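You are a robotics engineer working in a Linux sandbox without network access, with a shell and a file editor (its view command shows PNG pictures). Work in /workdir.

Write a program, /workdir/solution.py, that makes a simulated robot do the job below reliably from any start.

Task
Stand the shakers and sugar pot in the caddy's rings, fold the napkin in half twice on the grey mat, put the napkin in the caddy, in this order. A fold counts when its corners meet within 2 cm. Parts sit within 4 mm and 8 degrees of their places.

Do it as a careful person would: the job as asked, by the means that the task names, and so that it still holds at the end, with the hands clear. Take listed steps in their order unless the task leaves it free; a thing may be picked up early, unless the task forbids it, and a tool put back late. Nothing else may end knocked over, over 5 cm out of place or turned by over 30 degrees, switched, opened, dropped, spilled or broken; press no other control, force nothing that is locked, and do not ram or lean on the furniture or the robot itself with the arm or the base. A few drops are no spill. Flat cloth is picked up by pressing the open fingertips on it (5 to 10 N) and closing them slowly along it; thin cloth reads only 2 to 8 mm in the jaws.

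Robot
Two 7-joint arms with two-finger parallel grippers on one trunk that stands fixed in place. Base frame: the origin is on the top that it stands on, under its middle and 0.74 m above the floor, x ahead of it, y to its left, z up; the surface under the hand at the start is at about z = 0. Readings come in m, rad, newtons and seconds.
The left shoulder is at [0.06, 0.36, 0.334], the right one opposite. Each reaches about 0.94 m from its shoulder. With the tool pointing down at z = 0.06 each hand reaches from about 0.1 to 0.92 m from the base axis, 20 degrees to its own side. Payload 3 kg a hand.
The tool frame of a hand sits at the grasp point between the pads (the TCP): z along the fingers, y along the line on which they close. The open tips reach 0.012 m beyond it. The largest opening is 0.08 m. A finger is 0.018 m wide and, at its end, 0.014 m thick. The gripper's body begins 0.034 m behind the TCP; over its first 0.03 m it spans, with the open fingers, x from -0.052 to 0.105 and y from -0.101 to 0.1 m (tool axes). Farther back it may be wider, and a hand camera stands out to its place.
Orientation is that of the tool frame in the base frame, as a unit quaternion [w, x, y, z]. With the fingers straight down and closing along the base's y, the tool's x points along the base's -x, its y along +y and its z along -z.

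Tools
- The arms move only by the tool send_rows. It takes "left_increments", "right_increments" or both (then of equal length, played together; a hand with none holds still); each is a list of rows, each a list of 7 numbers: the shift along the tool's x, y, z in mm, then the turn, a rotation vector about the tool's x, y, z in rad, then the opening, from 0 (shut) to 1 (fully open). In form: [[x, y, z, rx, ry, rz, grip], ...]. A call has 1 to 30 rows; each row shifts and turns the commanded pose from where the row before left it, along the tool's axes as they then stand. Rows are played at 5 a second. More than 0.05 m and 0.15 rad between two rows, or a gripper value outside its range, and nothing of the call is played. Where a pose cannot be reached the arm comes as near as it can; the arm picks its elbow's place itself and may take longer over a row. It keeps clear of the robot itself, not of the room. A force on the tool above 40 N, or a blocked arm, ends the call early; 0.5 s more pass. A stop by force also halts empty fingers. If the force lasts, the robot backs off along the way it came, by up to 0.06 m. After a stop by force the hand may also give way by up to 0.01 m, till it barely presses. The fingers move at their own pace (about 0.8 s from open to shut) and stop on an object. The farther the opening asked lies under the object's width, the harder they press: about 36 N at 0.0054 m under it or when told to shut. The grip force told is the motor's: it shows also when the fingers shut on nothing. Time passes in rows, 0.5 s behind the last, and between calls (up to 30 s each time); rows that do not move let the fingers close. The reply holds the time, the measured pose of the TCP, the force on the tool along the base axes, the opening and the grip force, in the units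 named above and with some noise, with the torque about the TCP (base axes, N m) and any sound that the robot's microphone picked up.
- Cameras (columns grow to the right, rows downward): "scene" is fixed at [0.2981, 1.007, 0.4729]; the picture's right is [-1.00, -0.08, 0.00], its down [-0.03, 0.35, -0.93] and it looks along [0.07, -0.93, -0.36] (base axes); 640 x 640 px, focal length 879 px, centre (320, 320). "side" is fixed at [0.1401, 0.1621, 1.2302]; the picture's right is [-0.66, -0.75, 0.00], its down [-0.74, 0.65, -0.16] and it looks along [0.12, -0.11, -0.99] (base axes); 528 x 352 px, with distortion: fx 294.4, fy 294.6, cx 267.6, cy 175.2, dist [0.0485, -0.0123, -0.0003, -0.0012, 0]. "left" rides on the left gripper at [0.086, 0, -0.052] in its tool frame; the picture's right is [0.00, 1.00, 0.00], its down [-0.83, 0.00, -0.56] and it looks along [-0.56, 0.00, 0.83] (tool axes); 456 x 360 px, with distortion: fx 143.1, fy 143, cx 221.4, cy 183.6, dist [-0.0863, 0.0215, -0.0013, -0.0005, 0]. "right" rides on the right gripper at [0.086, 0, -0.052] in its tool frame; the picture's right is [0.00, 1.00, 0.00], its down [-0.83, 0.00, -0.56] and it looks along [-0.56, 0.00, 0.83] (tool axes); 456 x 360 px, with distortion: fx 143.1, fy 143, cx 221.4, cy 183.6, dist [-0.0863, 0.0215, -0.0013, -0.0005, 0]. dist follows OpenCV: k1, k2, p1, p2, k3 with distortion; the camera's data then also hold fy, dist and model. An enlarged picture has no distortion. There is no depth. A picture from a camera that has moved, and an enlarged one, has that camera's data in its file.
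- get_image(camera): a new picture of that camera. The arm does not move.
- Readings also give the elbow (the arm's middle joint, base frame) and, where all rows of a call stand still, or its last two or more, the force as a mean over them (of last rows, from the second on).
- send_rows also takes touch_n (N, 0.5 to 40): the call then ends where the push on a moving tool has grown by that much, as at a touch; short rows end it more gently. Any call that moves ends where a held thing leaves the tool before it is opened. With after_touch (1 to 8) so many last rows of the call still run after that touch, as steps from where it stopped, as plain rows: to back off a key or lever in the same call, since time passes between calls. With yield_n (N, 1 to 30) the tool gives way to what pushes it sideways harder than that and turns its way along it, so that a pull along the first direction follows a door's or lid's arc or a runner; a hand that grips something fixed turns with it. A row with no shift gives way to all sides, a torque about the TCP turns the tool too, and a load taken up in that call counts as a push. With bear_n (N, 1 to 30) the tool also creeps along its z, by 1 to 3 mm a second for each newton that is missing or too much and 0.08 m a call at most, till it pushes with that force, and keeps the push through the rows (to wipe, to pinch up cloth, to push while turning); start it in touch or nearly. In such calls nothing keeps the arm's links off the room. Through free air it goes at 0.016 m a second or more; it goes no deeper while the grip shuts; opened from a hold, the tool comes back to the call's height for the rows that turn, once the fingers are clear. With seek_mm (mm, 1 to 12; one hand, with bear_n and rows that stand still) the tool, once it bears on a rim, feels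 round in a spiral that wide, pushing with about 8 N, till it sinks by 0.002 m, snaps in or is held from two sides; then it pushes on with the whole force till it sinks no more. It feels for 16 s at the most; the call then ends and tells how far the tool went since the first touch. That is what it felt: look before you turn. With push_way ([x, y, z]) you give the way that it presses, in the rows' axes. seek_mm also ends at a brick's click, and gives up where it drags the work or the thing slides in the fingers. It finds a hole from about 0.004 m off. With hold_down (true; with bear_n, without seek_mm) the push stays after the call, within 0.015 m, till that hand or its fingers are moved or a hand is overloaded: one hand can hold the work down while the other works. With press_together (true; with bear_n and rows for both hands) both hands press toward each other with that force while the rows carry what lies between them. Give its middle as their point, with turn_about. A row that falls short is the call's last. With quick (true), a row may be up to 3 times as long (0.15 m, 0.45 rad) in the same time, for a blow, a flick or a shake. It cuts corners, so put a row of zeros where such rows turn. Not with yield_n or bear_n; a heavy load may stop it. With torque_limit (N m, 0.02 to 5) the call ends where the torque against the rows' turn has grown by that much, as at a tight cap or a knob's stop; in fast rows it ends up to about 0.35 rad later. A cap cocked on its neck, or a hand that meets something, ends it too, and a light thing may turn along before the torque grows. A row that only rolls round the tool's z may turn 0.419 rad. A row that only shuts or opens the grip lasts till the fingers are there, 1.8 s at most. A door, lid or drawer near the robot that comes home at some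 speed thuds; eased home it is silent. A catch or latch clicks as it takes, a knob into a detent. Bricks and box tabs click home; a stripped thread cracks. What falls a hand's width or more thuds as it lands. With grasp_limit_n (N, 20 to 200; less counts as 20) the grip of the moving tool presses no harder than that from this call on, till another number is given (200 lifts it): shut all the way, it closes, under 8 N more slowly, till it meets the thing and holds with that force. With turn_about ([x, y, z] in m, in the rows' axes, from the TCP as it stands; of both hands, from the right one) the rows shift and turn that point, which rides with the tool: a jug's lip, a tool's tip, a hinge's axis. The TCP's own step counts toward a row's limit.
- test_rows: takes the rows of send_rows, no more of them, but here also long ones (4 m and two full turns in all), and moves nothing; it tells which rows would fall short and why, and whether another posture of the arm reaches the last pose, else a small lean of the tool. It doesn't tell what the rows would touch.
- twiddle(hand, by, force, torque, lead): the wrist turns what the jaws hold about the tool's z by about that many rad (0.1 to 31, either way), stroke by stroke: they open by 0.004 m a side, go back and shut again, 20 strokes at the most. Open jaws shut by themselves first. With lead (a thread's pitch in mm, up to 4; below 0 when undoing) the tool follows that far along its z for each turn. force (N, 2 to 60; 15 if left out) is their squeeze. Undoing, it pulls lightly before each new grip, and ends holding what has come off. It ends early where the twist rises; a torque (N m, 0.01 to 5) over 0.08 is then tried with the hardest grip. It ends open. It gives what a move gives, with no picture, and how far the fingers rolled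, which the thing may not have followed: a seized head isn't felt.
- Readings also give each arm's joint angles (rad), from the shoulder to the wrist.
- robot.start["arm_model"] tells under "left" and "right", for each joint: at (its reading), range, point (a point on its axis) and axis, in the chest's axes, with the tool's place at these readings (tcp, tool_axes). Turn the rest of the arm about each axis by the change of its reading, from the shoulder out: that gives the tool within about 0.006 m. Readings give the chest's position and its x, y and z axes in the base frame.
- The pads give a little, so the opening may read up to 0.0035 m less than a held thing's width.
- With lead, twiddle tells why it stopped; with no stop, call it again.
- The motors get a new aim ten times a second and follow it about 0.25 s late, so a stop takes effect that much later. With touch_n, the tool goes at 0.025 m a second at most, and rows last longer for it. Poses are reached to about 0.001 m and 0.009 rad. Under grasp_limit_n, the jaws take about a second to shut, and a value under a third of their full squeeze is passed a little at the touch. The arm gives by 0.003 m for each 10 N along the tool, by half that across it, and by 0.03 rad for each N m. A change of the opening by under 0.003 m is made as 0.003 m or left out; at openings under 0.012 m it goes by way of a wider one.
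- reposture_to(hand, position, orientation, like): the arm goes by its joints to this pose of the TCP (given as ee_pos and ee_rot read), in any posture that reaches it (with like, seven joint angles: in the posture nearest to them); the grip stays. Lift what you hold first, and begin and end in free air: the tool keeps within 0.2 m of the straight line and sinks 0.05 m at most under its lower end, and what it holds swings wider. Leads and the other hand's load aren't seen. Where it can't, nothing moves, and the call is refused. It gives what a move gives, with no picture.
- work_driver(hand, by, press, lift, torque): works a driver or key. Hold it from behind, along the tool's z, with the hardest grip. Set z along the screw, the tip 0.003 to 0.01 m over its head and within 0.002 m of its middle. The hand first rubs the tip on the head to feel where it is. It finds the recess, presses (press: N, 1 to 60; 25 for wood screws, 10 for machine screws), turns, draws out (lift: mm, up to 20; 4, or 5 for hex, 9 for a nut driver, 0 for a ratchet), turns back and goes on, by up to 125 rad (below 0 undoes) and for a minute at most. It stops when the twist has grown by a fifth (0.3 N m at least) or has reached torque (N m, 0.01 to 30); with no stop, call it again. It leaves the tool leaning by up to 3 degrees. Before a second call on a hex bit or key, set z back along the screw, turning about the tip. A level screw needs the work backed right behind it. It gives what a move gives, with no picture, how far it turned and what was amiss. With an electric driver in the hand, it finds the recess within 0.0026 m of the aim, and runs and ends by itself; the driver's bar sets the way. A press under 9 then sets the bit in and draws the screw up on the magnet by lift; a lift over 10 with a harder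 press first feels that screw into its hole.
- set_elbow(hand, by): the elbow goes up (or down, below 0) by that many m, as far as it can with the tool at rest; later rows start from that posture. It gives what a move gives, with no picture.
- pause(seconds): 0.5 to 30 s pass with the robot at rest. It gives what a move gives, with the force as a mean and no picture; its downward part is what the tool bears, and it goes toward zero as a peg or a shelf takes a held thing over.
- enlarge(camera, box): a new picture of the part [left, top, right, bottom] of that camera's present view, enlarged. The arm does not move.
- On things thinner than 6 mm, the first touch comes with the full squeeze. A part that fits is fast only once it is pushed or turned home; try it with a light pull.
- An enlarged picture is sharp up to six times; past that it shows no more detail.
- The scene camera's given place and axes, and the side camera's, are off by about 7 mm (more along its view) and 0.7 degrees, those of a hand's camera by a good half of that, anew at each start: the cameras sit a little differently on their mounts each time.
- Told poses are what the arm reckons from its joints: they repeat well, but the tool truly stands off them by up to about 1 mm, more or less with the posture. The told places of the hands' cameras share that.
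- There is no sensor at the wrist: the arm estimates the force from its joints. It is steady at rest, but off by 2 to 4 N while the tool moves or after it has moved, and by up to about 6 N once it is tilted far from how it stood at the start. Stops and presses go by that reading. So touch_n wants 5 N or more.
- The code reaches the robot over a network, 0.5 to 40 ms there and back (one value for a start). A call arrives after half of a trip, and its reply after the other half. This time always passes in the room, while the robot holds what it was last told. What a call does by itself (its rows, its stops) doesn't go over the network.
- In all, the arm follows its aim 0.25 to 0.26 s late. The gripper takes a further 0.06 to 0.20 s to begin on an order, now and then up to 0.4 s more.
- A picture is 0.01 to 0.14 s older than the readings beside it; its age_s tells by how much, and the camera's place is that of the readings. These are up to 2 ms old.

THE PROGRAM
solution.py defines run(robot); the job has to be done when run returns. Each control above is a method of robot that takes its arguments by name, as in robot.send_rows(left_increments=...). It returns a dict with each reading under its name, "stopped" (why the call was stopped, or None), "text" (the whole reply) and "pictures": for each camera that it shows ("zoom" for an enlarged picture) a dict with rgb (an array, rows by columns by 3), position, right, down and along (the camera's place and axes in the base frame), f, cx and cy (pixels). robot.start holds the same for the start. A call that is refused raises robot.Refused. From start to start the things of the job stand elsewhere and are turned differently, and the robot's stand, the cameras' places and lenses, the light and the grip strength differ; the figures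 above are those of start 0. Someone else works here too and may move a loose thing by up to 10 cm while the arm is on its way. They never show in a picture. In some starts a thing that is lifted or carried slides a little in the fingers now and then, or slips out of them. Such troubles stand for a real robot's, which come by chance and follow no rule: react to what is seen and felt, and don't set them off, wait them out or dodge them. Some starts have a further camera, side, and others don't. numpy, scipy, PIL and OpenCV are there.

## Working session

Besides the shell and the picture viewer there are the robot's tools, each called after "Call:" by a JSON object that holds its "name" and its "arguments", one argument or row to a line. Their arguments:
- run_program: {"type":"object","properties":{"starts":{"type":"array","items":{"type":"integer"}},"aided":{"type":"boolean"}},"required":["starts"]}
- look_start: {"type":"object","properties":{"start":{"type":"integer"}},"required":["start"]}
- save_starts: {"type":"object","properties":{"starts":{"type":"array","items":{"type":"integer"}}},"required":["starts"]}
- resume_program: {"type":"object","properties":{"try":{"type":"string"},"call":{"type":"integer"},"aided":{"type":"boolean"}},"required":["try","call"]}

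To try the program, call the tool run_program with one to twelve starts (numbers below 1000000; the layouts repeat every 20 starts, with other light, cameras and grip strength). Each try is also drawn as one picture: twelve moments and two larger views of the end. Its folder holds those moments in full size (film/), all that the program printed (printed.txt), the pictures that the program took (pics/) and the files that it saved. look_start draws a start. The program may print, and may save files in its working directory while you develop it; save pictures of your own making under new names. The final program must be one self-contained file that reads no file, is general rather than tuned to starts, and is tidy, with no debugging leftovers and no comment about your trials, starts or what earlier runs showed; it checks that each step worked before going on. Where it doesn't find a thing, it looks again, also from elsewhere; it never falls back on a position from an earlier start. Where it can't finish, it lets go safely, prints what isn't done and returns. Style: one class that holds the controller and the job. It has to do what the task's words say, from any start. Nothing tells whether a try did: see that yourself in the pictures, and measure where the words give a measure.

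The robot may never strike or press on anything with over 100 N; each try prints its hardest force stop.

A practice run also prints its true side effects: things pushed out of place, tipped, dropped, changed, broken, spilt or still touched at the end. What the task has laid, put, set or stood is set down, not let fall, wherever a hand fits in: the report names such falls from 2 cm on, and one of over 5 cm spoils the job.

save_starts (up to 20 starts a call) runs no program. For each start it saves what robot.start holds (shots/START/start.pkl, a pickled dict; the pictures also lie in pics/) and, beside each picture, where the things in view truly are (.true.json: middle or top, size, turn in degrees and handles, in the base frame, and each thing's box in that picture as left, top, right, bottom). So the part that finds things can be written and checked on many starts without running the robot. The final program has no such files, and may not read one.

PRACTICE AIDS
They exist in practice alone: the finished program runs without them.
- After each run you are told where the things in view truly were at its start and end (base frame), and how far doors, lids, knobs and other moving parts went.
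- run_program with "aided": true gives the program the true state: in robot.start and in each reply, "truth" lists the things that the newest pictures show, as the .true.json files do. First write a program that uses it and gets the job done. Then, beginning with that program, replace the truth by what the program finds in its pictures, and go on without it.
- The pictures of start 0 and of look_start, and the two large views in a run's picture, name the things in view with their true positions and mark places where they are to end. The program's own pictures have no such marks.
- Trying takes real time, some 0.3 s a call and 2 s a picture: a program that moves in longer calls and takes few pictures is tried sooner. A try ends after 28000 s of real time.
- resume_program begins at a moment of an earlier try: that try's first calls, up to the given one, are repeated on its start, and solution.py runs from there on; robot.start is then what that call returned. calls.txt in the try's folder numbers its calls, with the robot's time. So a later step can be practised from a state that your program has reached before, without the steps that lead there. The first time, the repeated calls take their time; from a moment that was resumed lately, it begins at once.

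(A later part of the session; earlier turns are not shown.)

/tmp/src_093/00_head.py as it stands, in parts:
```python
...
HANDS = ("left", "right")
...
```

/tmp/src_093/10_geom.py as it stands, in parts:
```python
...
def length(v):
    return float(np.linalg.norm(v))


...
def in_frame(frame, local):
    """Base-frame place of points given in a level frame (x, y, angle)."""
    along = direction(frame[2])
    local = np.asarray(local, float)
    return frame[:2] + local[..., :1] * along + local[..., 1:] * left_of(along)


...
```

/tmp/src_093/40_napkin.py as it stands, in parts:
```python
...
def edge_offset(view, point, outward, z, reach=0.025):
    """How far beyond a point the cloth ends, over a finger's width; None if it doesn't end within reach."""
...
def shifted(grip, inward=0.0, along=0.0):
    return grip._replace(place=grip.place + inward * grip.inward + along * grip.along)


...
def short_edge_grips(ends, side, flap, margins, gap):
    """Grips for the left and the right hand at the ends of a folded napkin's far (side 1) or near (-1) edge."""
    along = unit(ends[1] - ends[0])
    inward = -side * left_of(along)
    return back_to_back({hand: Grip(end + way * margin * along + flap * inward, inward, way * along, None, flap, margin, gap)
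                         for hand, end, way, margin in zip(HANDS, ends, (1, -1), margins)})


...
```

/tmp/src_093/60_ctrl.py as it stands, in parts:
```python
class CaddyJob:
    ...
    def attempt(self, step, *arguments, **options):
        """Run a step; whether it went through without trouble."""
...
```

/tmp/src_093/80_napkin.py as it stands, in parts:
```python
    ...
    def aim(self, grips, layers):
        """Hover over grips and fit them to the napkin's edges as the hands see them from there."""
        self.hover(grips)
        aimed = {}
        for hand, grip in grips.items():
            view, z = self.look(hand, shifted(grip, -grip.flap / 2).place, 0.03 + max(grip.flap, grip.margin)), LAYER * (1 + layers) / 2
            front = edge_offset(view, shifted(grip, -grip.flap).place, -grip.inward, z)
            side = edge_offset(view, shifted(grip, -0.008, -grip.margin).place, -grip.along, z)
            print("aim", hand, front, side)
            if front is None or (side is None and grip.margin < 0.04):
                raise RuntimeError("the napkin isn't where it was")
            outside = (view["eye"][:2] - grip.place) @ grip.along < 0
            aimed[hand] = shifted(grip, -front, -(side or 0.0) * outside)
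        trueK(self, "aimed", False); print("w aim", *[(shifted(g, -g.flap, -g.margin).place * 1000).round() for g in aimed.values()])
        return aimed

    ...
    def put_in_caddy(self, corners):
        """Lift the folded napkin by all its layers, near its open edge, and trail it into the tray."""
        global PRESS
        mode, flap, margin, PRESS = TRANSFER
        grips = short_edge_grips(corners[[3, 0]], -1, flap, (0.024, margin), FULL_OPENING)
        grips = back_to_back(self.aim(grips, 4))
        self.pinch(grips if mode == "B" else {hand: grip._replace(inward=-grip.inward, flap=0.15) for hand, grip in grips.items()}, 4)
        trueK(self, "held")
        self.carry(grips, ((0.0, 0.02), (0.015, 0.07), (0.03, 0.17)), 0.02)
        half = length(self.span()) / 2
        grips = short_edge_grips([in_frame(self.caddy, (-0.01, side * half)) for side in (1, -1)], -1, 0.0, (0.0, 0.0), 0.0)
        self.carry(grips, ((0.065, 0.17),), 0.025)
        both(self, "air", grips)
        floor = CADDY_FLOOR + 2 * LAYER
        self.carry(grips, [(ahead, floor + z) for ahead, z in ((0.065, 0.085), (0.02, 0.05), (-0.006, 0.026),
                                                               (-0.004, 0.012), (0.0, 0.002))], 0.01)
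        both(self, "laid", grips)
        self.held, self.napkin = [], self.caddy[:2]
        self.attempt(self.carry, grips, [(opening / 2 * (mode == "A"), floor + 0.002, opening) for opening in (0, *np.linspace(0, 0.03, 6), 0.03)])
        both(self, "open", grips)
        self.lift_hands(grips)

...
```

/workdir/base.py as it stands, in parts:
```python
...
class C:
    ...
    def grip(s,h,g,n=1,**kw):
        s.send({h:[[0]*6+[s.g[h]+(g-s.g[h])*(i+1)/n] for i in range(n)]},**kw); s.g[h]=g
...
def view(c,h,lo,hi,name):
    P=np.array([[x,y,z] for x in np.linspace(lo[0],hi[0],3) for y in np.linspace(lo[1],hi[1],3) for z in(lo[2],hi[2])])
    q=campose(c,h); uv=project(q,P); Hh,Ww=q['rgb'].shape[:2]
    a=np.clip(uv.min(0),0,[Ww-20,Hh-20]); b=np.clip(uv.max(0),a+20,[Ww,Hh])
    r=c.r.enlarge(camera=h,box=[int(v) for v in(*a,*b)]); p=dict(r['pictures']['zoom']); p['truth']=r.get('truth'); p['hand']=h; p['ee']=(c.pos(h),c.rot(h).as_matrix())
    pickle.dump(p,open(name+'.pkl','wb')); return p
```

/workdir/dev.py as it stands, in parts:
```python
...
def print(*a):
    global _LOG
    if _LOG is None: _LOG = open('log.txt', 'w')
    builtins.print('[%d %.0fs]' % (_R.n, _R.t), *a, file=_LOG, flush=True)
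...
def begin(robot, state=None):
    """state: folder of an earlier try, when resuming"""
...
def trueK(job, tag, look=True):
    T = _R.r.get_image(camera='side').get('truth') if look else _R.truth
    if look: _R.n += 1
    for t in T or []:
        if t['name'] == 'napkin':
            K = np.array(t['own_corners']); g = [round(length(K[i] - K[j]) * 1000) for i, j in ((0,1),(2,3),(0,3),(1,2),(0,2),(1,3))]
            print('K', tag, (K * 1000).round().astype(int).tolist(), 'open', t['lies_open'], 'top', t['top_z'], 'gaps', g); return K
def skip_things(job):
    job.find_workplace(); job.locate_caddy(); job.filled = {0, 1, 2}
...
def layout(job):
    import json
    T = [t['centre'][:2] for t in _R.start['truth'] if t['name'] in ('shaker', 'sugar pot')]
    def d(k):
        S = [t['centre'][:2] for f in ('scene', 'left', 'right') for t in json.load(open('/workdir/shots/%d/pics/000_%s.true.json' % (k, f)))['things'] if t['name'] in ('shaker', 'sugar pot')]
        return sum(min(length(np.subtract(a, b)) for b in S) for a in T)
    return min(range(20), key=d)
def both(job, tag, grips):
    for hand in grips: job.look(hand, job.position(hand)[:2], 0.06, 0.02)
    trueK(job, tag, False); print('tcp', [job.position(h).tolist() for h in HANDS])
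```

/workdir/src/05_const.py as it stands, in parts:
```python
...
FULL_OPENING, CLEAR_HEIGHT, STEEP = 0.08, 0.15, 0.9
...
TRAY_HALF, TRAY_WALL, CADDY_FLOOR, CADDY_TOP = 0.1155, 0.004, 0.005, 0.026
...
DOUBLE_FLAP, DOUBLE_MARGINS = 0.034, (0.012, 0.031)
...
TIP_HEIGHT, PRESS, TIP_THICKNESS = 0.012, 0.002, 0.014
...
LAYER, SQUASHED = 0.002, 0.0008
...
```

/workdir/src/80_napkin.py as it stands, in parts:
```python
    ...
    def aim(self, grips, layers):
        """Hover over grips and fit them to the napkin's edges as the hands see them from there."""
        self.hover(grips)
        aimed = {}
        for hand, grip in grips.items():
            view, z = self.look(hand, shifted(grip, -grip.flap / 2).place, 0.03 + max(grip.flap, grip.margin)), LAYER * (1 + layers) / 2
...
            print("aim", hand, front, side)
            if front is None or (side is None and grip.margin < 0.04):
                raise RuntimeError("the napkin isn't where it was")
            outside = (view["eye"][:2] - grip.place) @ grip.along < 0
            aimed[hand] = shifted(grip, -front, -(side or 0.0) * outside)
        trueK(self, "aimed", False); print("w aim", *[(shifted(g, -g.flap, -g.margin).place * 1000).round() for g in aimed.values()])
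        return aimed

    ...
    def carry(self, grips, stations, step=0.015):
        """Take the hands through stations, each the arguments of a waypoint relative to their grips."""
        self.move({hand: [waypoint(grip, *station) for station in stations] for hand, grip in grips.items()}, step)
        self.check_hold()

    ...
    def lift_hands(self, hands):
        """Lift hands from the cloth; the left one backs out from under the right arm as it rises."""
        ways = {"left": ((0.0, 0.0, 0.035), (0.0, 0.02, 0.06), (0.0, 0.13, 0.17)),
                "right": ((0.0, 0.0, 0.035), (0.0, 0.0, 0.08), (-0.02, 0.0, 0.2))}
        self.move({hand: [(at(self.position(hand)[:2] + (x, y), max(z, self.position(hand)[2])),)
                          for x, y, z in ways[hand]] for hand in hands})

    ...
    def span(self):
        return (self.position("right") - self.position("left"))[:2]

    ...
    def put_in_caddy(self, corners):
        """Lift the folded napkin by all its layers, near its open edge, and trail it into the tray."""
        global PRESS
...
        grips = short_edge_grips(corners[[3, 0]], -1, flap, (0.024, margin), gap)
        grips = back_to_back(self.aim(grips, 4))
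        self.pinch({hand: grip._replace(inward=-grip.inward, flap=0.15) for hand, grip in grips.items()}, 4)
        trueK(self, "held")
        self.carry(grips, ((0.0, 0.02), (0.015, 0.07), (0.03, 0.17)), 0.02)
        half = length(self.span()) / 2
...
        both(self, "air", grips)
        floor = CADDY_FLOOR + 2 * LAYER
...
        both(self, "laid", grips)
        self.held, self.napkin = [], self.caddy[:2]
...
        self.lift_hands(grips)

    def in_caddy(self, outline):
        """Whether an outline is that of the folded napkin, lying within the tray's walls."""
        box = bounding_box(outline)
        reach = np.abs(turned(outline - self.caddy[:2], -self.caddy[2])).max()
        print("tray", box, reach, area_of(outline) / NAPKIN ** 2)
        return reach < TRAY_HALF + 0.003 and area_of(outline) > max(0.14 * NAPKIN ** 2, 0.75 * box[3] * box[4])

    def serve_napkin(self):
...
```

View /workdir/v/m.png

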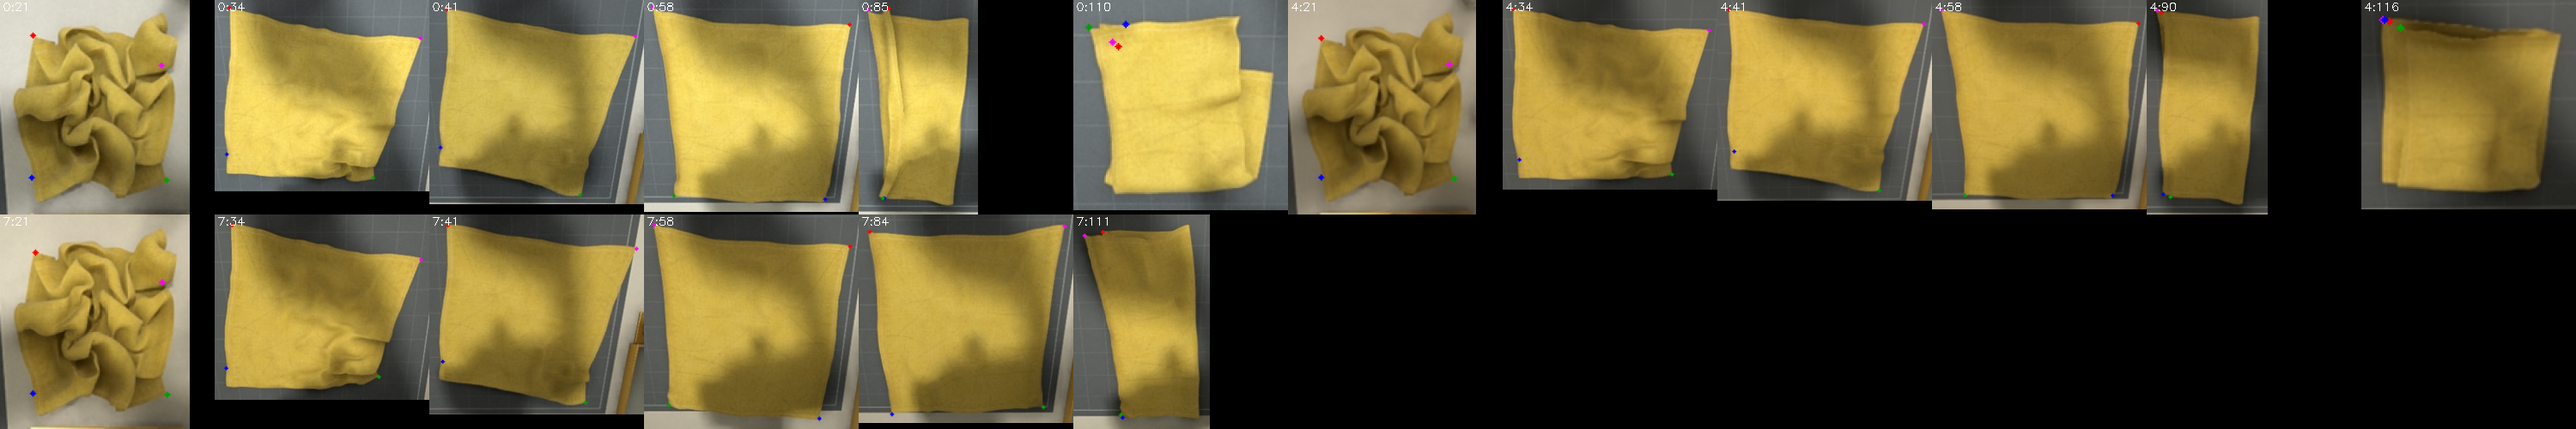

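```bash
cd /workdir && python3 - <<'E'
p='src/80_napkin.py'; s=open(p).read()
old=s[s.index('            front = edge_offset(view, shifted(grip, -grip.flap).place'):s.index('        trueK(self, "aimed", False)')]
s=s.replace(old,'''            side = edge_offset(view, shifted(grip, -0.008 * (grip.flap > 0.025), -grip.margin).place, -grip.along, z)
            inside = max(0.0, 0.012 - grip.margin - (side or 0.0))
            front = edge_offset(view, shifted(grip, -grip.flap, inside).place, -grip.inward, z)
            print("aim", hand, front, side)
            if front is None or (side is None and grip.margin < 0.04):
                raise RuntimeError("the napkin isn't where it was")
            outside = (view["eye"][:2] - grip.place) @ grip.along < 0
            aimed[hand] = shifted(grip, -front, -(side or 0.0) * outside)
''')
old=s[s.index('        half = length(self.span()) / 2\n'):s.index('    def in_caddy')]
s=s.replace(old,'''        half = length(self.span()) / 2
        grips = short_edge_grips([in_frame(self.caddy, (-0.022, side * half)) for side in (1, -1)], -1, 0.0, (0.0, 0.0), 0.0)
        self.carry(grips, ((0.075, 0.17),), 0.025)
        both(self, "air", grips)
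        floor = CADDY_FLOOR + 2 * LAYER
        self.carry(grips, [(ahead, floor + z, 0.0, tilt) for ahead, z, tilt in (
            (0.075, 0.085, 0.0), (0.025, 0.05, -0.006), (-roll, 0.028, -0.011), (-0.6 * roll, 0.02, -0.011),
            (-0.25 * roll, 0.012, -0.007), (0.0, 0.005, 0.0), (0.0, 0.0, 0.0))], 0.01)
        both(self, "laid", grips)
        self.held, self.napkin = [], self.caddy[:2]
        self.attempt(self.carry, grips, [(opening / 2, floor + light / 2 - 0.001, opening, light) for opening in (0, *np.linspace(0, wide, 10), wide)])
        both(self, "open", grips); print("w open", [self.reading[hand + "_ft_force"] for hand in HANDS])
        self.carry(grips, ((wide / 2, floor + 0.03, wide), (wide / 2, floor + 0.08, wide)), 0.02)
        self.lift_hands(grips)

''')
s=s.replace("flap, margin, PRESS = TRANSFER","flap, margin, PRESS, gap, roll, wide, light = TRANSFER").replace("(0.024, margin), FULL_OPENING)","(0.024, margin), gap)")
open(p,'w').write(s)
E
cat > e.py <<'E'
@guarded
def run(robot):
    global FOLD_MARGINS, DOUBLE_FLAP, DOUBLE_MARGINS, TRANSFER, BIAS1, BIAS2
    job = begin(robot); k = [0, 2, 3, 4, 5, 6, 7, 8, 9, 10, 11, 12].index(layout(job))
    BIAS1 = {"left": np.array([0.0, -.007]), "right": np.array([.002, .014])}; BIAS2 = {h: np.array([-.004, -.001]) for h in HANDS}
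    FOLD_MARGINS = (.04, .045); DOUBLE_FLAP, DOUBLE_MARGINS = .036, ((.012, .036), (.01, .046))[k % 2]
    TRANSFER = (.018, .018, .004, .08, (.008, .018)[k // 2 % 2], (.05, .06, .06)[k % 3], (.002, .002, .0)[k % 3]); print("VAR", DOUBLE_MARGINS[1], *TRANSFER[4:])
    skip_things(job); job.serve_napkin()
E
sh mk.sh
```

```text
(no output)
```

Call:
{"name": "run_program", "arguments": {
  "starts": [0,2,3,4,5,6,7,8,9,10,11,12],
  "aided": true
}}

```text
start 0: the program ran to its end; ended at 270 s after 142 calls; force stops 0; side effects: none; picture: runs/095_start0/film.png
truly, at the start (base frame, m): shaker middle [0.137, 0.21, 0.037], turned 102.0 degrees; shaker middle [0.464, 0.287, 0.037], turned 108.0 degrees; sugar pot middle [0.249, 0.316, 0.037], turned 91.0 degrees; napkin middle [0.276, 0.108, 0.014], its own corners [[0.219, 0.187, 0.001], [0.19, 0.031, 0.001], [0.351, 0.022, 0.001], [0.353, 0.205, 0.001]], 30% lying open; grey mat top [0.4, -0.285, 0.0], turned 90.0 degrees; caddy top [0.575, 0.125, 0.005], turned 90.0 degrees; caddy middle [0.544, 0.125, 0.013], turned 90.0 degrees
truly, at the end (base frame, m): shaker middle [0.137, 0.21, 0.037], turned 102.0 degrees; shaker middle [0.464, 0.287, 0.037], turned 108.0 degrees; sugar pot middle [0.249, 0.316, 0.037], turned 91.0 degrees; napkin middle [0.579, 0.128, 0.014], its own corners [[0.538, 0.061, 0.006], [0.529, 0.065, 0.006], [0.528, 0.062, 0.006], [0.535, 0.059, 0.011]], 17% lying open; grey mat top [0.4, -0.285, 0.0], turned 90.0 degrees; caddy top [0.575, 0.125, 0.005], turned 90.0 degrees; caddy middle [0.544, 0.125, 0.013], turned 90.0 degrees

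start 2: the program ran to its end; ended at 277 s after 143 calls; force stops 0; side effects: none; picture: runs/095_start2/film.png
truly, at the start (base frame, m): shaker middle [0.093, 0.122, 0.037], turned 121.0 degrees; shaker middle [0.362, 0.236, 0.037], turned 91.0 degrees; sugar pot middle [0.284, 0.255, 0.037], turned 125.0 degrees; napkin middle [0.276, 0.108, 0.014], its own corners [[0.219, 0.187, 0.001], [0.19, 0.031, 0.001], [0.351, 0.022, 0.001], [0.353, 0.205, 0.001]], 30% lying open; grey mat top [0.4, -0.285, 0.0], turned 90.0 degrees; caddy top [0.575, 0.125, 0.005], turned 90.0 degrees; caddy middle [0.544, 0.125, 0.013], turned 90.0 degrees
truly, at the end (base frame, m): shaker middle [0.093, 0.122, 0.037], turned 121.0 degrees; shaker middle [0.362, 0.236, 0.037], turned 91.0 degrees; sugar pot middle [0.284, 0.255, 0.037], turned 125.0 degrees; napkin middle [0.574, 0.128, 0.016], its own corners [[0.572, 0.069, 0.006], [0.525, 0.062, 0.006], [0.53, 0.033, 0.006], [0.536, 0.055, 0.009]], 18% lying open; grey mat top [0.4, -0.285, 0.0], turned 90.0 degrees; caddy top [0.575, 0.125, 0.005], turned 90.0 degrees; caddy middle [0.544, 0.125, 0.013], turned 90.0 degrees

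start 3: the program ran to its end; ended at 266 s after 141 calls; force stops 0; side effects: none; picture: runs/095_start3/film.png
truly, at the start (base frame, m): shaker middle [0.132, 0.166, 0.037], turned 78.0 degrees; shaker middle [0.346, 0.255, 0.037], turned 122.0 degrees; sugar pot middle [0.369, 0.358, 0.037], turned 122.0 degrees; napkin middle [0.276, 0.108, 0.014], its own corners [[0.219, 0.187, 0.001], [0.19, 0.031, 0.001], [0.351, 0.022, 0.001], [0.353, 0.205, 0.001]], 30% lying open; grey mat top [0.4, -0.285, 0.0], turned 90.0 degrees; caddy top [0.575, 0.125, 0.005], turned 90.0 degrees; caddy middle [0.544, 0.125, 0.013], turned 90.0 degrees
truly, at the end (base frame, m): shaker middle [0.132, 0.166, 0.037], turned 78.0 degrees; shaker middle [0.346, 0.255, 0.037], turned 122.0 degrees; sugar pot middle [0.369, 0.358, 0.037], turned 122.0 degrees; napkin middle [0.58, 0.131, 0.015], its own corners [[0.534, 0.05, 0.006], [0.544, 0.054, 0.008], [0.524, 0.073, 0.007], [0.536, 0.059, 0.012]], 18% lying open; grey mat top [0.4, -0.285, 0.0], turned 90.0 degrees; caddy top [0.575, 0.125, 0.005], turned 90.0 degrees; caddy middle [0.544, 0.125, 0.013], turned 90.0 degrees

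start 4: the program ran to its end; ended at 272 s after 143 calls; force stops 0; side effects: none; picture: runs/095_start4/film.png
truly, at the start (base frame, m): shaker middle [0.144, 0.21, 0.037], turned 123.0 degrees; shaker middle [0.272, 0.238, 0.037], turned 83.0 degrees; sugar pot middle [0.324, 0.335, 0.037], turned 128.0 degrees; napkin middle [0.276, 0.108, 0.014], its own corners [[0.219, 0.187, 0.001], [0.19, 0.031, 0.001], [0.351, 0.022, 0.001], [0.353, 0.205, 0.001]], 30% lying open; grey mat top [0.4, -0.285, 0.0], turned 90.0 degrees; caddy top [0.575, 0.125, 0.005], turned 90.0 degrees; caddy middle [0.544, 0.125, 0.013], turned 90.0 degrees
truly, at the end (base frame, m): shaker middle [0.144, 0.21, 0.037], turned 123.0 degrees; shaker middle [0.272, 0.238, 0.037], turned 83.0 degrees; sugar pot middle [0.324, 0.335, 0.037], turned 128.0 degrees; napkin middle [0.568, 0.142, 0.016], its own corners [[0.577, 0.085, 0.006], [0.557, 0.079, 0.005], [0.535, 0.034, 0.006], [0.511, 0.081, 0.01]], 18% lying open; grey mat top [0.4, -0.285, 0.0], turned 90.0 degrees; caddy top [0.575, 0.125, 0.005], turned 90.0 degrees; caddy middle [0.544, 0.125, 0.013], turned 90.0 degrees

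start 5: the program ran to its end; ended at 170 s after 91 calls; force stops 0; side effects: none; picture: runs/095_start5/film.png
truly, at the start (base frame, m): shaker middle [0.239, 0.242, 0.037], turned 112.0 degrees; shaker middle [0.349, 0.246, 0.037], turned 105.0 degrees; sugar pot middle [0.331, 0.344, 0.037], turned 70.0 degrees; napkin middle [0.276, 0.108, 0.014], its own corners [[0.219, 0.187, 0.001], [0.19, 0.031, 0.001], [0.351, 0.022, 0.001], [0.353, 0.205, 0.001]], 30% lying open; grey mat top [0.4, -0.285, 0.0], turned 90.0 degrees; caddy top [0.575, 0.125, 0.005], turned 90.0 degrees; caddy middle [0.544, 0.125, 0.013], turned 90.0 degrees
truly, at the end (base frame, m): shaker middle [0.239, 0.242, 0.037], turned 112.0 degrees; shaker middle [0.349, 0.246, 0.037], turned 105.0 degrees; sugar pot middle [0.331, 0.344, 0.037], turned 70.0 degrees; napkin middle [0.429, -0.194, 0.004], its own corners [[0.262, -0.278, 0.01], [0.269, -0.276, 0.011], [0.575, -0.252, 0.002], [0.595, -0.257, 0.001]], 49% lying open; grey mat top [0.4, -0.285, 0.0], turned 90.0 degrees; caddy top [0.575, 0.125, 0.005], turned 90.0 degrees
EXC RuntimeError: bad fold

start 6: the program ran to its end; ended at 264 s after 143 calls; force stops 1, the hardest at 40 N; side effects: none; picture: runs/095_start6/film.png
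truly, at the start (base frame, m): shaker middle [0.125, 0.162, 0.037], turned 93.0 degrees; shaker middle [0.314, 0.233, 0.037], turned 103.0 degrees; sugar pot middle [0.402, 0.348, 0.037], turned 111.0 degrees; napkin middle [0.276, 0.108, 0.014], its own corners [[0.219, 0.187, 0.001], [0.19, 0.031, 0.001], [0.351, 0.022, 0.001], [0.353, 0.205, 0.001]], 30% lying open; grey mat top [0.4, -0.285, 0.0], turned 90.0 degrees; caddy top [0.575, 0.125, 0.005], turned 90.0 degrees; caddy middle [0.544, 0.125, 0.013], turned 90.0 degrees
truly, at the end (base frame, m): shaker middle [0.125, 0.162, 0.037], turned 93.0 degrees; shaker middle [0.314, 0.233, 0.037], turned 103.0 degrees; sugar pot middle [0.402, 0.348, 0.037], turned 111.0 degrees; napkin middle [0.571, 0.135, 0.016], its own corners [[0.52, 0.079, 0.006], [0.527, 0.074, 0.006], [0.534, 0.049, 0.006], [0.535, 0.06, 0.007]], 18% lying open; grey mat top [0.4, -0.285, 0.0], turned 90.0 degrees; caddy top [0.575, 0.125, 0.005], turned 90.0 degrees; caddy middle [0.544, 0.125, 0.013], turned 90.0 degrees

start 7: the program ran to its end; ended at 274 s after 142 calls; force stops 0; side effects: none; picture: runs/095_start7/film.png
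truly, at the start (base frame, m): shaker middle [0.125, 0.198, 0.037], turned 65.0 degrees; shaker middle [0.417, 0.291, 0.037], turned 123.0 degrees; sugar pot middle [0.284, 0.267, 0.037], turned 100.0 degrees; napkin middle [0.276, 0.108, 0.014], its own corners [[0.219, 0.187, 0.001], [0.19, 0.031, 0.001], [0.351, 0.022, 0.001], [0.353, 0.205, 0.001]], 30% lying open; grey mat top [0.4, -0.285, 0.0], turned 90.0 degrees; caddy top [0.575, 0.125, 0.005], turned 90.0 degrees; caddy middle [0.544, 0.125, 0.013], turned 90.0 degrees
truly, at the end (base frame, m): shaker middle [0.125, 0.198, 0.037], turned 65.0 degrees; shaker middle [0.417, 0.291, 0.037], turned 123.0 degrees; sugar pot middle [0.284, 0.267, 0.037], turned 100.0 degrees; napkin middle [0.573, 0.13, 0.015], its own corners [[0.518, 0.08, 0.006], [0.524, 0.081, 0.007], [0.53, 0.046, 0.006], [0.527, 0.055, 0.006]], 19% lying open; grey mat top [0.4, -0.285, 0.0], turned 90.0 degrees; caddy top [0.575, 0.125, 0.005], turned 90.0 degrees; caddy middle [0.544, 0.125, 0.013], turned 90.0 degrees

start 8: the program ran to its end; ended at 271 s after 142 calls; force stops 0; side effects: none; picture: runs/095_start8/film.png
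truly, at the start (base frame, m): shaker middle [0.129, 0.158, 0.037], turned 82.0 degrees; shaker middle [0.294, 0.255, 0.037], turned 126.0 degrees; sugar pot middle [0.411, 0.356, 0.037], turned 107.0 degrees; napkin middle [0.276, 0.108, 0.014], its own corners [[0.219, 0.187, 0.001], [0.19, 0.031, 0.001], [0.351, 0.022, 0.001], [0.353, 0.205, 0.001]], 30% lying open; grey mat top [0.4, -0.285, 0.0], turned 90.0 degrees; caddy top [0.575, 0.125, 0.005], turned 90.0 degrees; caddy middle [0.544, 0.125, 0.013], turned 90.0 degrees
truly, at the end (base frame, m): shaker middle [0.129, 0.158, 0.037], turned 82.0 degrees; shaker middle [0.294, 0.255, 0.037], turned 126.0 degrees; sugar pot middle [0.411, 0.356, 0.037], turned 107.0 degrees; napkin middle [0.564, 0.128, 0.015], its own corners [[0.518, 0.053, 0.006], [0.524, 0.055, 0.007], [0.524, 0.044, 0.008], [0.537, 0.044, 0.008]], 15% lying open; grey mat top [0.4, -0.285, 0.0], turned 90.0 degrees; caddy top [0.575, 0.125, 0.005], turned 90.0 degrees; caddy middle [0.544, 0.125, 0.013], turned 90.0 degrees

start 9: the program ran to its end; ended at 271 s after 142 calls; force stops 1, the hardest at 40 N; side effects: none; picture: runs/095_start9/film.png
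truly, at the start (base frame, m): shaker middle [0.17, 0.244, 0.037], turned 77.0 degrees; shaker middle [0.234, 0.257, 0.037], turned 87.0 degrees; sugar pot middle [0.266, 0.326, 0.037], turned 115.0 degrees; napkin middle [0.276, 0.108, 0.014], its own corners [[0.219, 0.187, 0.001], [0.19, 0.031, 0.001], [0.351, 0.022, 0.001], [0.353, 0.205, 0.001]], 30% lying open; grey mat top [0.4, -0.285, 0.0], turned 90.0 degrees; caddy top [0.575, 0.125, 0.005], turned 90.0 degrees; caddy middle [0.544, 0.125, 0.013], turned 90.0 degrees
truly, at the end (base frame, m): shaker middle [0.17, 0.244, 0.037], turned 77.0 degrees; shaker middle [0.234, 0.257, 0.037], turned 87.0 degrees; sugar pot middle [0.266, 0.326, 0.037], turned 115.0 degrees; napkin middle [0.572, 0.133, 0.014], its own corners [[0.521, 0.072, 0.006], [0.521, 0.079, 0.007], [0.51, 0.062, 0.006], [0.532, 0.053, 0.006]], 21% lying open; grey mat top [0.4, -0.285, 0.0], turned 90.0 degrees; caddy top [0.575, 0.125, 0.005], turned 90.0 degrees; caddy middle [0.544, 0.125, 0.013], turned 90.0 degrees

start 10: the program ran to its end; ended at 268 s after 143 calls; force stops 0; side effects: none; picture: runs/095_start10/film.png
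truly, at the start (base frame, m): shaker middle [0.123, 0.161, 0.037], turned 78.0 degrees; shaker middle [0.363, 0.246, 0.037], turned 99.0 degrees; sugar pot middle [0.377, 0.341, 0.037], turned 104.0 degrees; napkin middle [0.276, 0.108, 0.014], its own corners [[0.219, 0.187, 0.001], [0.19, 0.031, 0.001], [0.351, 0.022, 0.001], [0.353, 0.205, 0.001]], 30% lying open; grey mat top [0.4, -0.285, 0.0], turned 90.0 degrees; caddy top [0.575, 0.125, 0.005], turned 90.0 degrees; caddy middle [0.544, 0.125, 0.013], turned 90.0 degrees
truly, at the end (base frame, m): shaker middle [0.123, 0.161, 0.037], turned 78.0 degrees; shaker middle [0.363, 0.246, 0.037], turned 99.0 degrees; sugar pot middle [0.377, 0.341, 0.037], turned 104.0 degrees; napkin middle [0.578, 0.124, 0.014], its own corners [[0.527, 0.048, 0.007], [0.537, 0.047, 0.008], [0.524, 0.047, 0.008], [0.525, 0.074, 0.015]], 18% lying open; grey mat top [0.4, -0.285, 0.0], turned 90.0 degrees; caddy top [0.575, 0.125, 0.005], turned 90.0 degrees; caddy middle [0.544, 0.125, 0.013], turned 90.0 degrees

start 11: the program ran to its end; ended at 266 s after 139 calls; force stops 0; side effects: none; picture: runs/095_start11/film.png
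truly, at the start (base frame, m): shaker middle [0.244, 0.311, 0.037], turned 69.0 degrees; shaker middle [0.311, 0.247, 0.037], turned 105.0 degrees; sugar pot middle [0.321, 0.332, 0.037], turned 118.0 degrees; napkin middle [0.276, 0.108, 0.014], its own corners [[0.219, 0.187, 0.001], [0.19, 0.031, 0.001], [0.351, 0.022, 0.001], [0.353, 0.205, 0.001]], 30% lying open; grey mat top [0.4, -0.285, 0.0], turned 90.0 degrees; caddy top [0.575, 0.125, 0.005], turned 90.0 degrees; caddy middle [0.544, 0.125, 0.013], turned 90.0 degrees
truly, at the end (base frame, m): shaker middle [0.244, 0.311, 0.037], turned 69.0 degrees; shaker middle [0.311, 0.247, 0.037], turned 105.0 degrees; sugar pot middle [0.321, 0.332, 0.037], turned 118.0 degrees; napkin middle [0.57, 0.121, 0.015], its own corners [[0.519, 0.055, 0.01], [0.527, 0.053, 0.009], [0.526, 0.065, 0.013], [0.541, 0.037, 0.009]], 16% lying open; grey mat top [0.4, -0.285, 0.0], turned 90.0 degrees; caddy top [0.575, 0.125, 0.005], turned 90.0 degrees; caddy middle [0.544, 0.125, 0.013], turned 90.0 degrees

start 12: the program ran to its end; ended at 271 s after 143 calls; force stops 0; side effects: none; picture: runs/095_start12/film.png
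truly, at the start (base frame, m): shaker middle [0.131, 0.253, 0.037], turned 100.0 degrees; shaker middle [0.294, 0.264, 0.037], turned 99.0 degrees; sugar pot middle [0.385, 0.342, 0.037], turned 108.0 degrees; napkin middle [0.276, 0.108, 0.014], its own corners [[0.219, 0.187, 0.001], [0.19, 0.031, 0.001], [0.351, 0.022, 0.001], [0.353, 0.205, 0.001]], 30% lying open; grey mat top [0.4, -0.285, 0.0], turned 90.0 degrees; caddy top [0.575, 0.125, 0.005], turned 90.0 degrees; caddy middle [0.544, 0.125, 0.013], turned 90.0 degrees
truly, at the end (base frame, m): shaker middle [0.131, 0.253, 0.037], turned 100.0 degrees; shaker middle [0.294, 0.264, 0.037], turned 99.0 degrees; sugar pot middle [0.385, 0.342, 0.037], turned 108.0 degrees; napkin middle [0.572, 0.133, 0.015], its own corners [[0.552, 0.069, 0.006], [0.517, 0.077, 0.006], [0.517, 0.058, 0.006], [0.54, 0.05, 0.008]], 18% lying open; grey mat top [0.4, -0.285, 0.0], turned 90.0 degrees; caddy top [0.575, 0.125, 0.005], turned 90.0 degrees; caddy middle [0.544, 0.125, 0.013], turned 90.0 degrees
```

```bash
cd /workdir && python3 st.py 095; python3 s3.py 095; python3 s4.py 095 | grep -v "air\|laid"; python3 rv.py 8 220 seen1,seen2:0 '095*'
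```

```text
0 36 08 5 02: n4 F1(7 2 1)(-10 -9 11) |(5 4 3)(7 -1 0)(8 2 13) 15 |(-9 4 0)(-10 1 0)(-3 -2 5) 10
2 46 08 6 02: n4 F1(8 1 1)(-7 -14 8) |(6 2 1)(7 -15 -2)(10 3 6) 19 |(-47 -7 0)(-42 -36 0)(-36 -14 3) 55
3 36 18 6: n4 F1(4 0 4)(-2 -10 12) |(5 -1 1)(-13 22 0)(1 14 10) 29 |(10 4 2)(-10 23 1)(2 9 6) 27
4 46 18 5 02: n4 F1(8 -1 3)(-13 -15 7) |(5 1 1)(5 -17 0)(10 7 11) 26 |(-20 -6 -1)(-42 -51 0)(-66 -4 4) 66
5 36 08 6 02: n4 F1(7 2 1)(-20 5 1) T1  bad fold
6 46 08 6: n4 F1(8 2 1)(-5 -7 12) |(6 3 1)(-3 -12 1)(7 0 13) 19 |(7 -5 0)(14 -30 0)(15 -19 1) 33 T1  stopped in row 5 (right hand): the force on the tool passed
7 36 18 5 02: n4 F1(6 1 1)(0 2 1) |(5 2 1)(7 -27 0)(13 -17 7) 29 |(6 1 1)(12 -34 0)(9 -25 0) 36
8 46 18 6 02: n4 F1(8 -1 3)(-5 -8 1) |(6 0 1)(5 -10 13)(12 -5 7) 17 |(6 2 1)(6 -9 2)(19 -9 2) 21
9 36 08 6: n4 F1(9 2 1)(-4 2 6) |(7 5 1)(-11 -10 0)(6 -11 1) 23 |(0 7 1)(-11 -10 0)(11 -19 0) 28 T1  stopped in row 4 (left hand): the force on the tool passed 
10 46 08 5 02: n4 F1(8 1 2)(-8 -18 -1) |(7 2 1)(-11 4 4)(-4 31 10) 32 |(10 -1 1)(-3 -1 1)(-2 26 8) 30
11 36 18 6 02: n4 F1(9 3 0)(-2 -1 8) |(8 5 1)(1 18 -1)(16 -7 3) 29 |(8 -2 -1)(7 10 3)(22 -18 -1) 32
12 46 18 6: n4 F1(9 2 1)(0 -3 4) |(8 3 0)(0 -9 -3)(16 -9 -2) 18 |(-35 8 0)(-35 -11 0)(-12 -19 2) 36
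095  0 ids 1 2 top 26 B,C-aim (  0   0   1) ( -4   4   1) lay ( -3  -6) free (  7   5  17) ( -8  65   3) end (  2   7   8) ( -8 -16  19)
095  2 ids 1 2 top 34 B,C-aim (  1  -1   1) ( -3   9   1) lay ( -2 -11) free (  6   2  15) ( -9 -29   8) end (  7   7  10) ( -5 -23  10)
095  3 ids 1 2 top 30 B,C-aim ( -3   1   1) ( -4   8   1) lay (  2  -6) free (  5   4  17) ( -2  59   9) end (  0   7   9) (  0 -11  16)
095  4 ids 1 2 top 48 B,C-aim (  0   2   1) ( -1   6   1) lay ( -2  -9) free (  8   5  18) ( -2  48  42) end (  4   6  10) (-10 -26   8)
095  5 ids 1 2 top 34 B,C-aim (  0   1   1) ( -1  -2  11) lay ( -2  -1) free (  4   6  15) (  1  33   3) end (  4   6  11) (-17   1   2)
095  6 ids 1 2 top 37 B,C-aim ( -1   0   1) ( -4   6   1) lay (  1 -11) free (  4   1  12) ( -9  30  49) end (  3   4   8) ( -3 -16  13)
095  7 ids 1 2 top 36 B,C-aim ( -1   2   1) ( -1   5   2) lay ( -1  -7) free (  5   5  18) (-13   7  30) end (  5   3   9) (  3   6  11)
095  8 ids 1 2 top 44 B,C-aim ( -2   2   1) ( -2  -1  15) lay ( -1  -8) free (  7   2  16) (-18  27  41) end (  4   3  10) ( -2  -9   9)
095  9 ids 1 2 top 35 B,C-aim (  1   0   1) ( -1   3   1) lay (  0 -11) free ( 10   3  15) (-15  34   2) end ( 10   3  10) (  4   1  15)
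095 10 ids 1 2 top 36 B,C-aim ( -2   3   1) (  1   4   3) lay (  0  -7) free (  6   2  14) ( -6  18   3) end (  2   6   9) ( -8 -28   1)
095 11 ids 1 2 top 26 B,C-aim (  1  -1   1) ( -3   5   1) lay (  0  -6) free (  8   3  14) ( -6  61   4) end (  8   7   9) (  1  -2  16)
095 12 ids 1 2 top 35 B,C-aim (  0   2   1) ( -1   5   1) lay (  3  -8) free (  7   3  15) ( -1  -3  18) end (  7   5  10) (  1  -4  13)
095_start0  press [((16.6), 6.1, 0.3), ((17.3), 11.6, 0.1)]  w pinch [7.1, 4.8]
   aimed (-18 -16 1) (-12 -12 4) (-10 -17 1) (-10 -14 14) 15
   held  (-30 -15 1) (-22 -10 2) (-22 -11 2) (-14 -13 7) 17
   open  (-38 -7 5) (-46 -3 6) (-47 -7 6) (-37 -12 6) 12
   seen2 (-38 -8 6) (-47 -4 6) (-48 -7 6) (-41 -10 11) 10
095_start2  press [((15.6), 6.2, 0.4), ((15.3), 9.0, 0.1)]  w pinch [7.3, 3.2]
   aimed (-18 -1 3) (-12 1 4) (-11 -16 1) (-8 2 9) 19
   held  (-42 6 6) (-26 5 8) (-21 -16 1) (-14 2 11) 30
   open  (-10 19 5) (-55 12 6) (-48 -15 5) (-41 4 7) 50
   seen2 (-10 19 6) (-57 12 6) (-52 -17 6) (-46 5 9) 55
095_start3  press [((17.2), 3.8, 0.3), ((16.5), 8.4, -0.1)]  w pinch [11.8, 7.0]
   aimed (-7 -14 1) (-2 -16 2) (-20 8 1) (-6 0 11) 29
   held  (-6 -14 1) (-9 -12 1) (-24 8 1) (-13 0 7) 28
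   open  (-46 -11 5) (-34 -9 6) (-56 8 7) (-42 -2 7) 27
   seen2 (-50 -14 6) (-40 -10 8) (-60 9 7) (-48 -5 12) 27
095_start4  press [((16.5), 5.3, 0.5), ((15.0), 7.6, 28.0)]  w pinch [4.4, 2.4]
   aimed (-18 3 1) (-13 4 2) (-13 -14 1) (-8 10 12) 26
   held  (-42 8 3) (-37 9 4) (-12 -15 15) (-45 35 1) 61
   open  (2 35 6) (-18 29 5) (-38 -17 5) (-70 31 6) 71
   seen2 (2 35 6) (-18 29 5) (-40 -16 6) (-64 31 10) 66
095_start6  press [((16.9), 4.3, 0.3), ((15.8), 7.2, 0.1)]  w pinch [5.6, 3.6]
   aimed (-15 -1 1) (-9 2 2) (-18 -13 2) (-8 -1 14) 19
   held  (-32 14 2) (-24 11 2) (-13 -16 8) (-11 -1 5) 36
   open  (-36 17 6) (-27 14 7) (-19 -11 6) (-16 1 6) 32
   seen2 (-37 18 6) (-30 13 6) (-23 -12 6) (-22 -1 7) 33
095_start7  press [((17.2), 6.8, 0.4), ((15.9), 6.0, 0.2)]  w pinch [8.3, 4.2]
   aimed (-20 7 2) (-14 9 3) (-12 -20 2) (-6 -10 9) 29
   held  (-22 6 1) (-22 10 2) (-16 -19 1) (-8 -8 3) 29
   open  (-55 19 6) (-49 20 9) (-40 -15 5) (-37 -6 6) 37
   seen2 (-58 18 6) (-52 19 7) (-46 -16 6) (-49 -7 6) 36
095_start8  press [((17.0), 5.3, 0.4), ((16.0), 9.9, 0.1)]  w pinch [4.5, 8.1]
   aimed (-20 -6 1) (-14 -6 2) (-15 -16 14) (-8 -11 8) 17
   held  (-32 -4 1) (-24 -3 2) (-23 -13 2) (-13 -9 5) 20
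   open  (-61 -2 6) (-53 0 6) (-53 -10 6) (-41 -9 6) 21
   seen2 (-63 -1 6) (-57 1 7) (-57 -10 8) (-44 -10 8) 21
095_start9  press [((17.6), 6.9, 0.3), ((17.1), 8.8, 0.2)]  w pinch [6.1, 3.7]
   aimed (-6 -6 1) (1 -1 2) (-17 -16 1) (0 -17 2) 23
   held  (-20 -7 3) (-20 2 3) (-28 -17 1) (-8 -17 4) 22
   open  (-31 5 6) (-30 12 7) (-40 -5 6) (-19 -15 7) 29
   seen2 (-31 4 6) (-31 11 7) (-42 -6 6) (-20 -15 6) 28
095_start10  press [((17.1), 7.3, 0.3), ((16.4), 6.6, 2.0)]  w pinch [5.3, 4.0]
   aimed (-10 -17 5) (-3 -15 6) (-21 -13 9) (-14 14 15) 32
   held  (-19 -16 1) (-10 -14 2) (-24 -13 2) (-23 12 11) 30
   open  (-46 -14 5) (-34 -13 6) (-46 -16 6) (-50 13 17) 32
   seen2 (-48 -13 7) (-38 -14 8) (-52 -14 8) (-50 13 15) 30
095_start11  press [((16.3), 4.6, 0.4), ((16.9), 8.0, 0.1)]  w pinch [7.8, 7.8]
   aimed (-19 -14 3) (-11 -9 4) (-18 4 2) (-3 -21 6) 29
   held  (-34 -12 1) (-24 -7 2) (-27 8 3) (-10 -19 1) 31
   open  (-61 0 12) (-55 -1 9) (-56 10 12) (-41 -19 7) 33
   seen2 (-62 -3 10) (-54 -5 9) (-55 7 13) (-40 -21 9) 32
095_start12  press [((17.2), 7.2, 0.4), ((17.0), 11.6, 0.1)]  w pinch [4.1, 3.8]
   aimed (-18 -6 4) (-10 -3 4) (-18 -15 1) (-2 -15 2) 18
   held  (-44 -3 3) (-34 3 3) (-34 -9 1) (-11 -15 6) 35
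   open  (-30 6 5) (-64 15 6) (-64 -6 6) (-44 -13 6) 36
   seen2 (-30 6 6) (-64 14 6) (-64 -5 6) (-42 -13 8) 36
```

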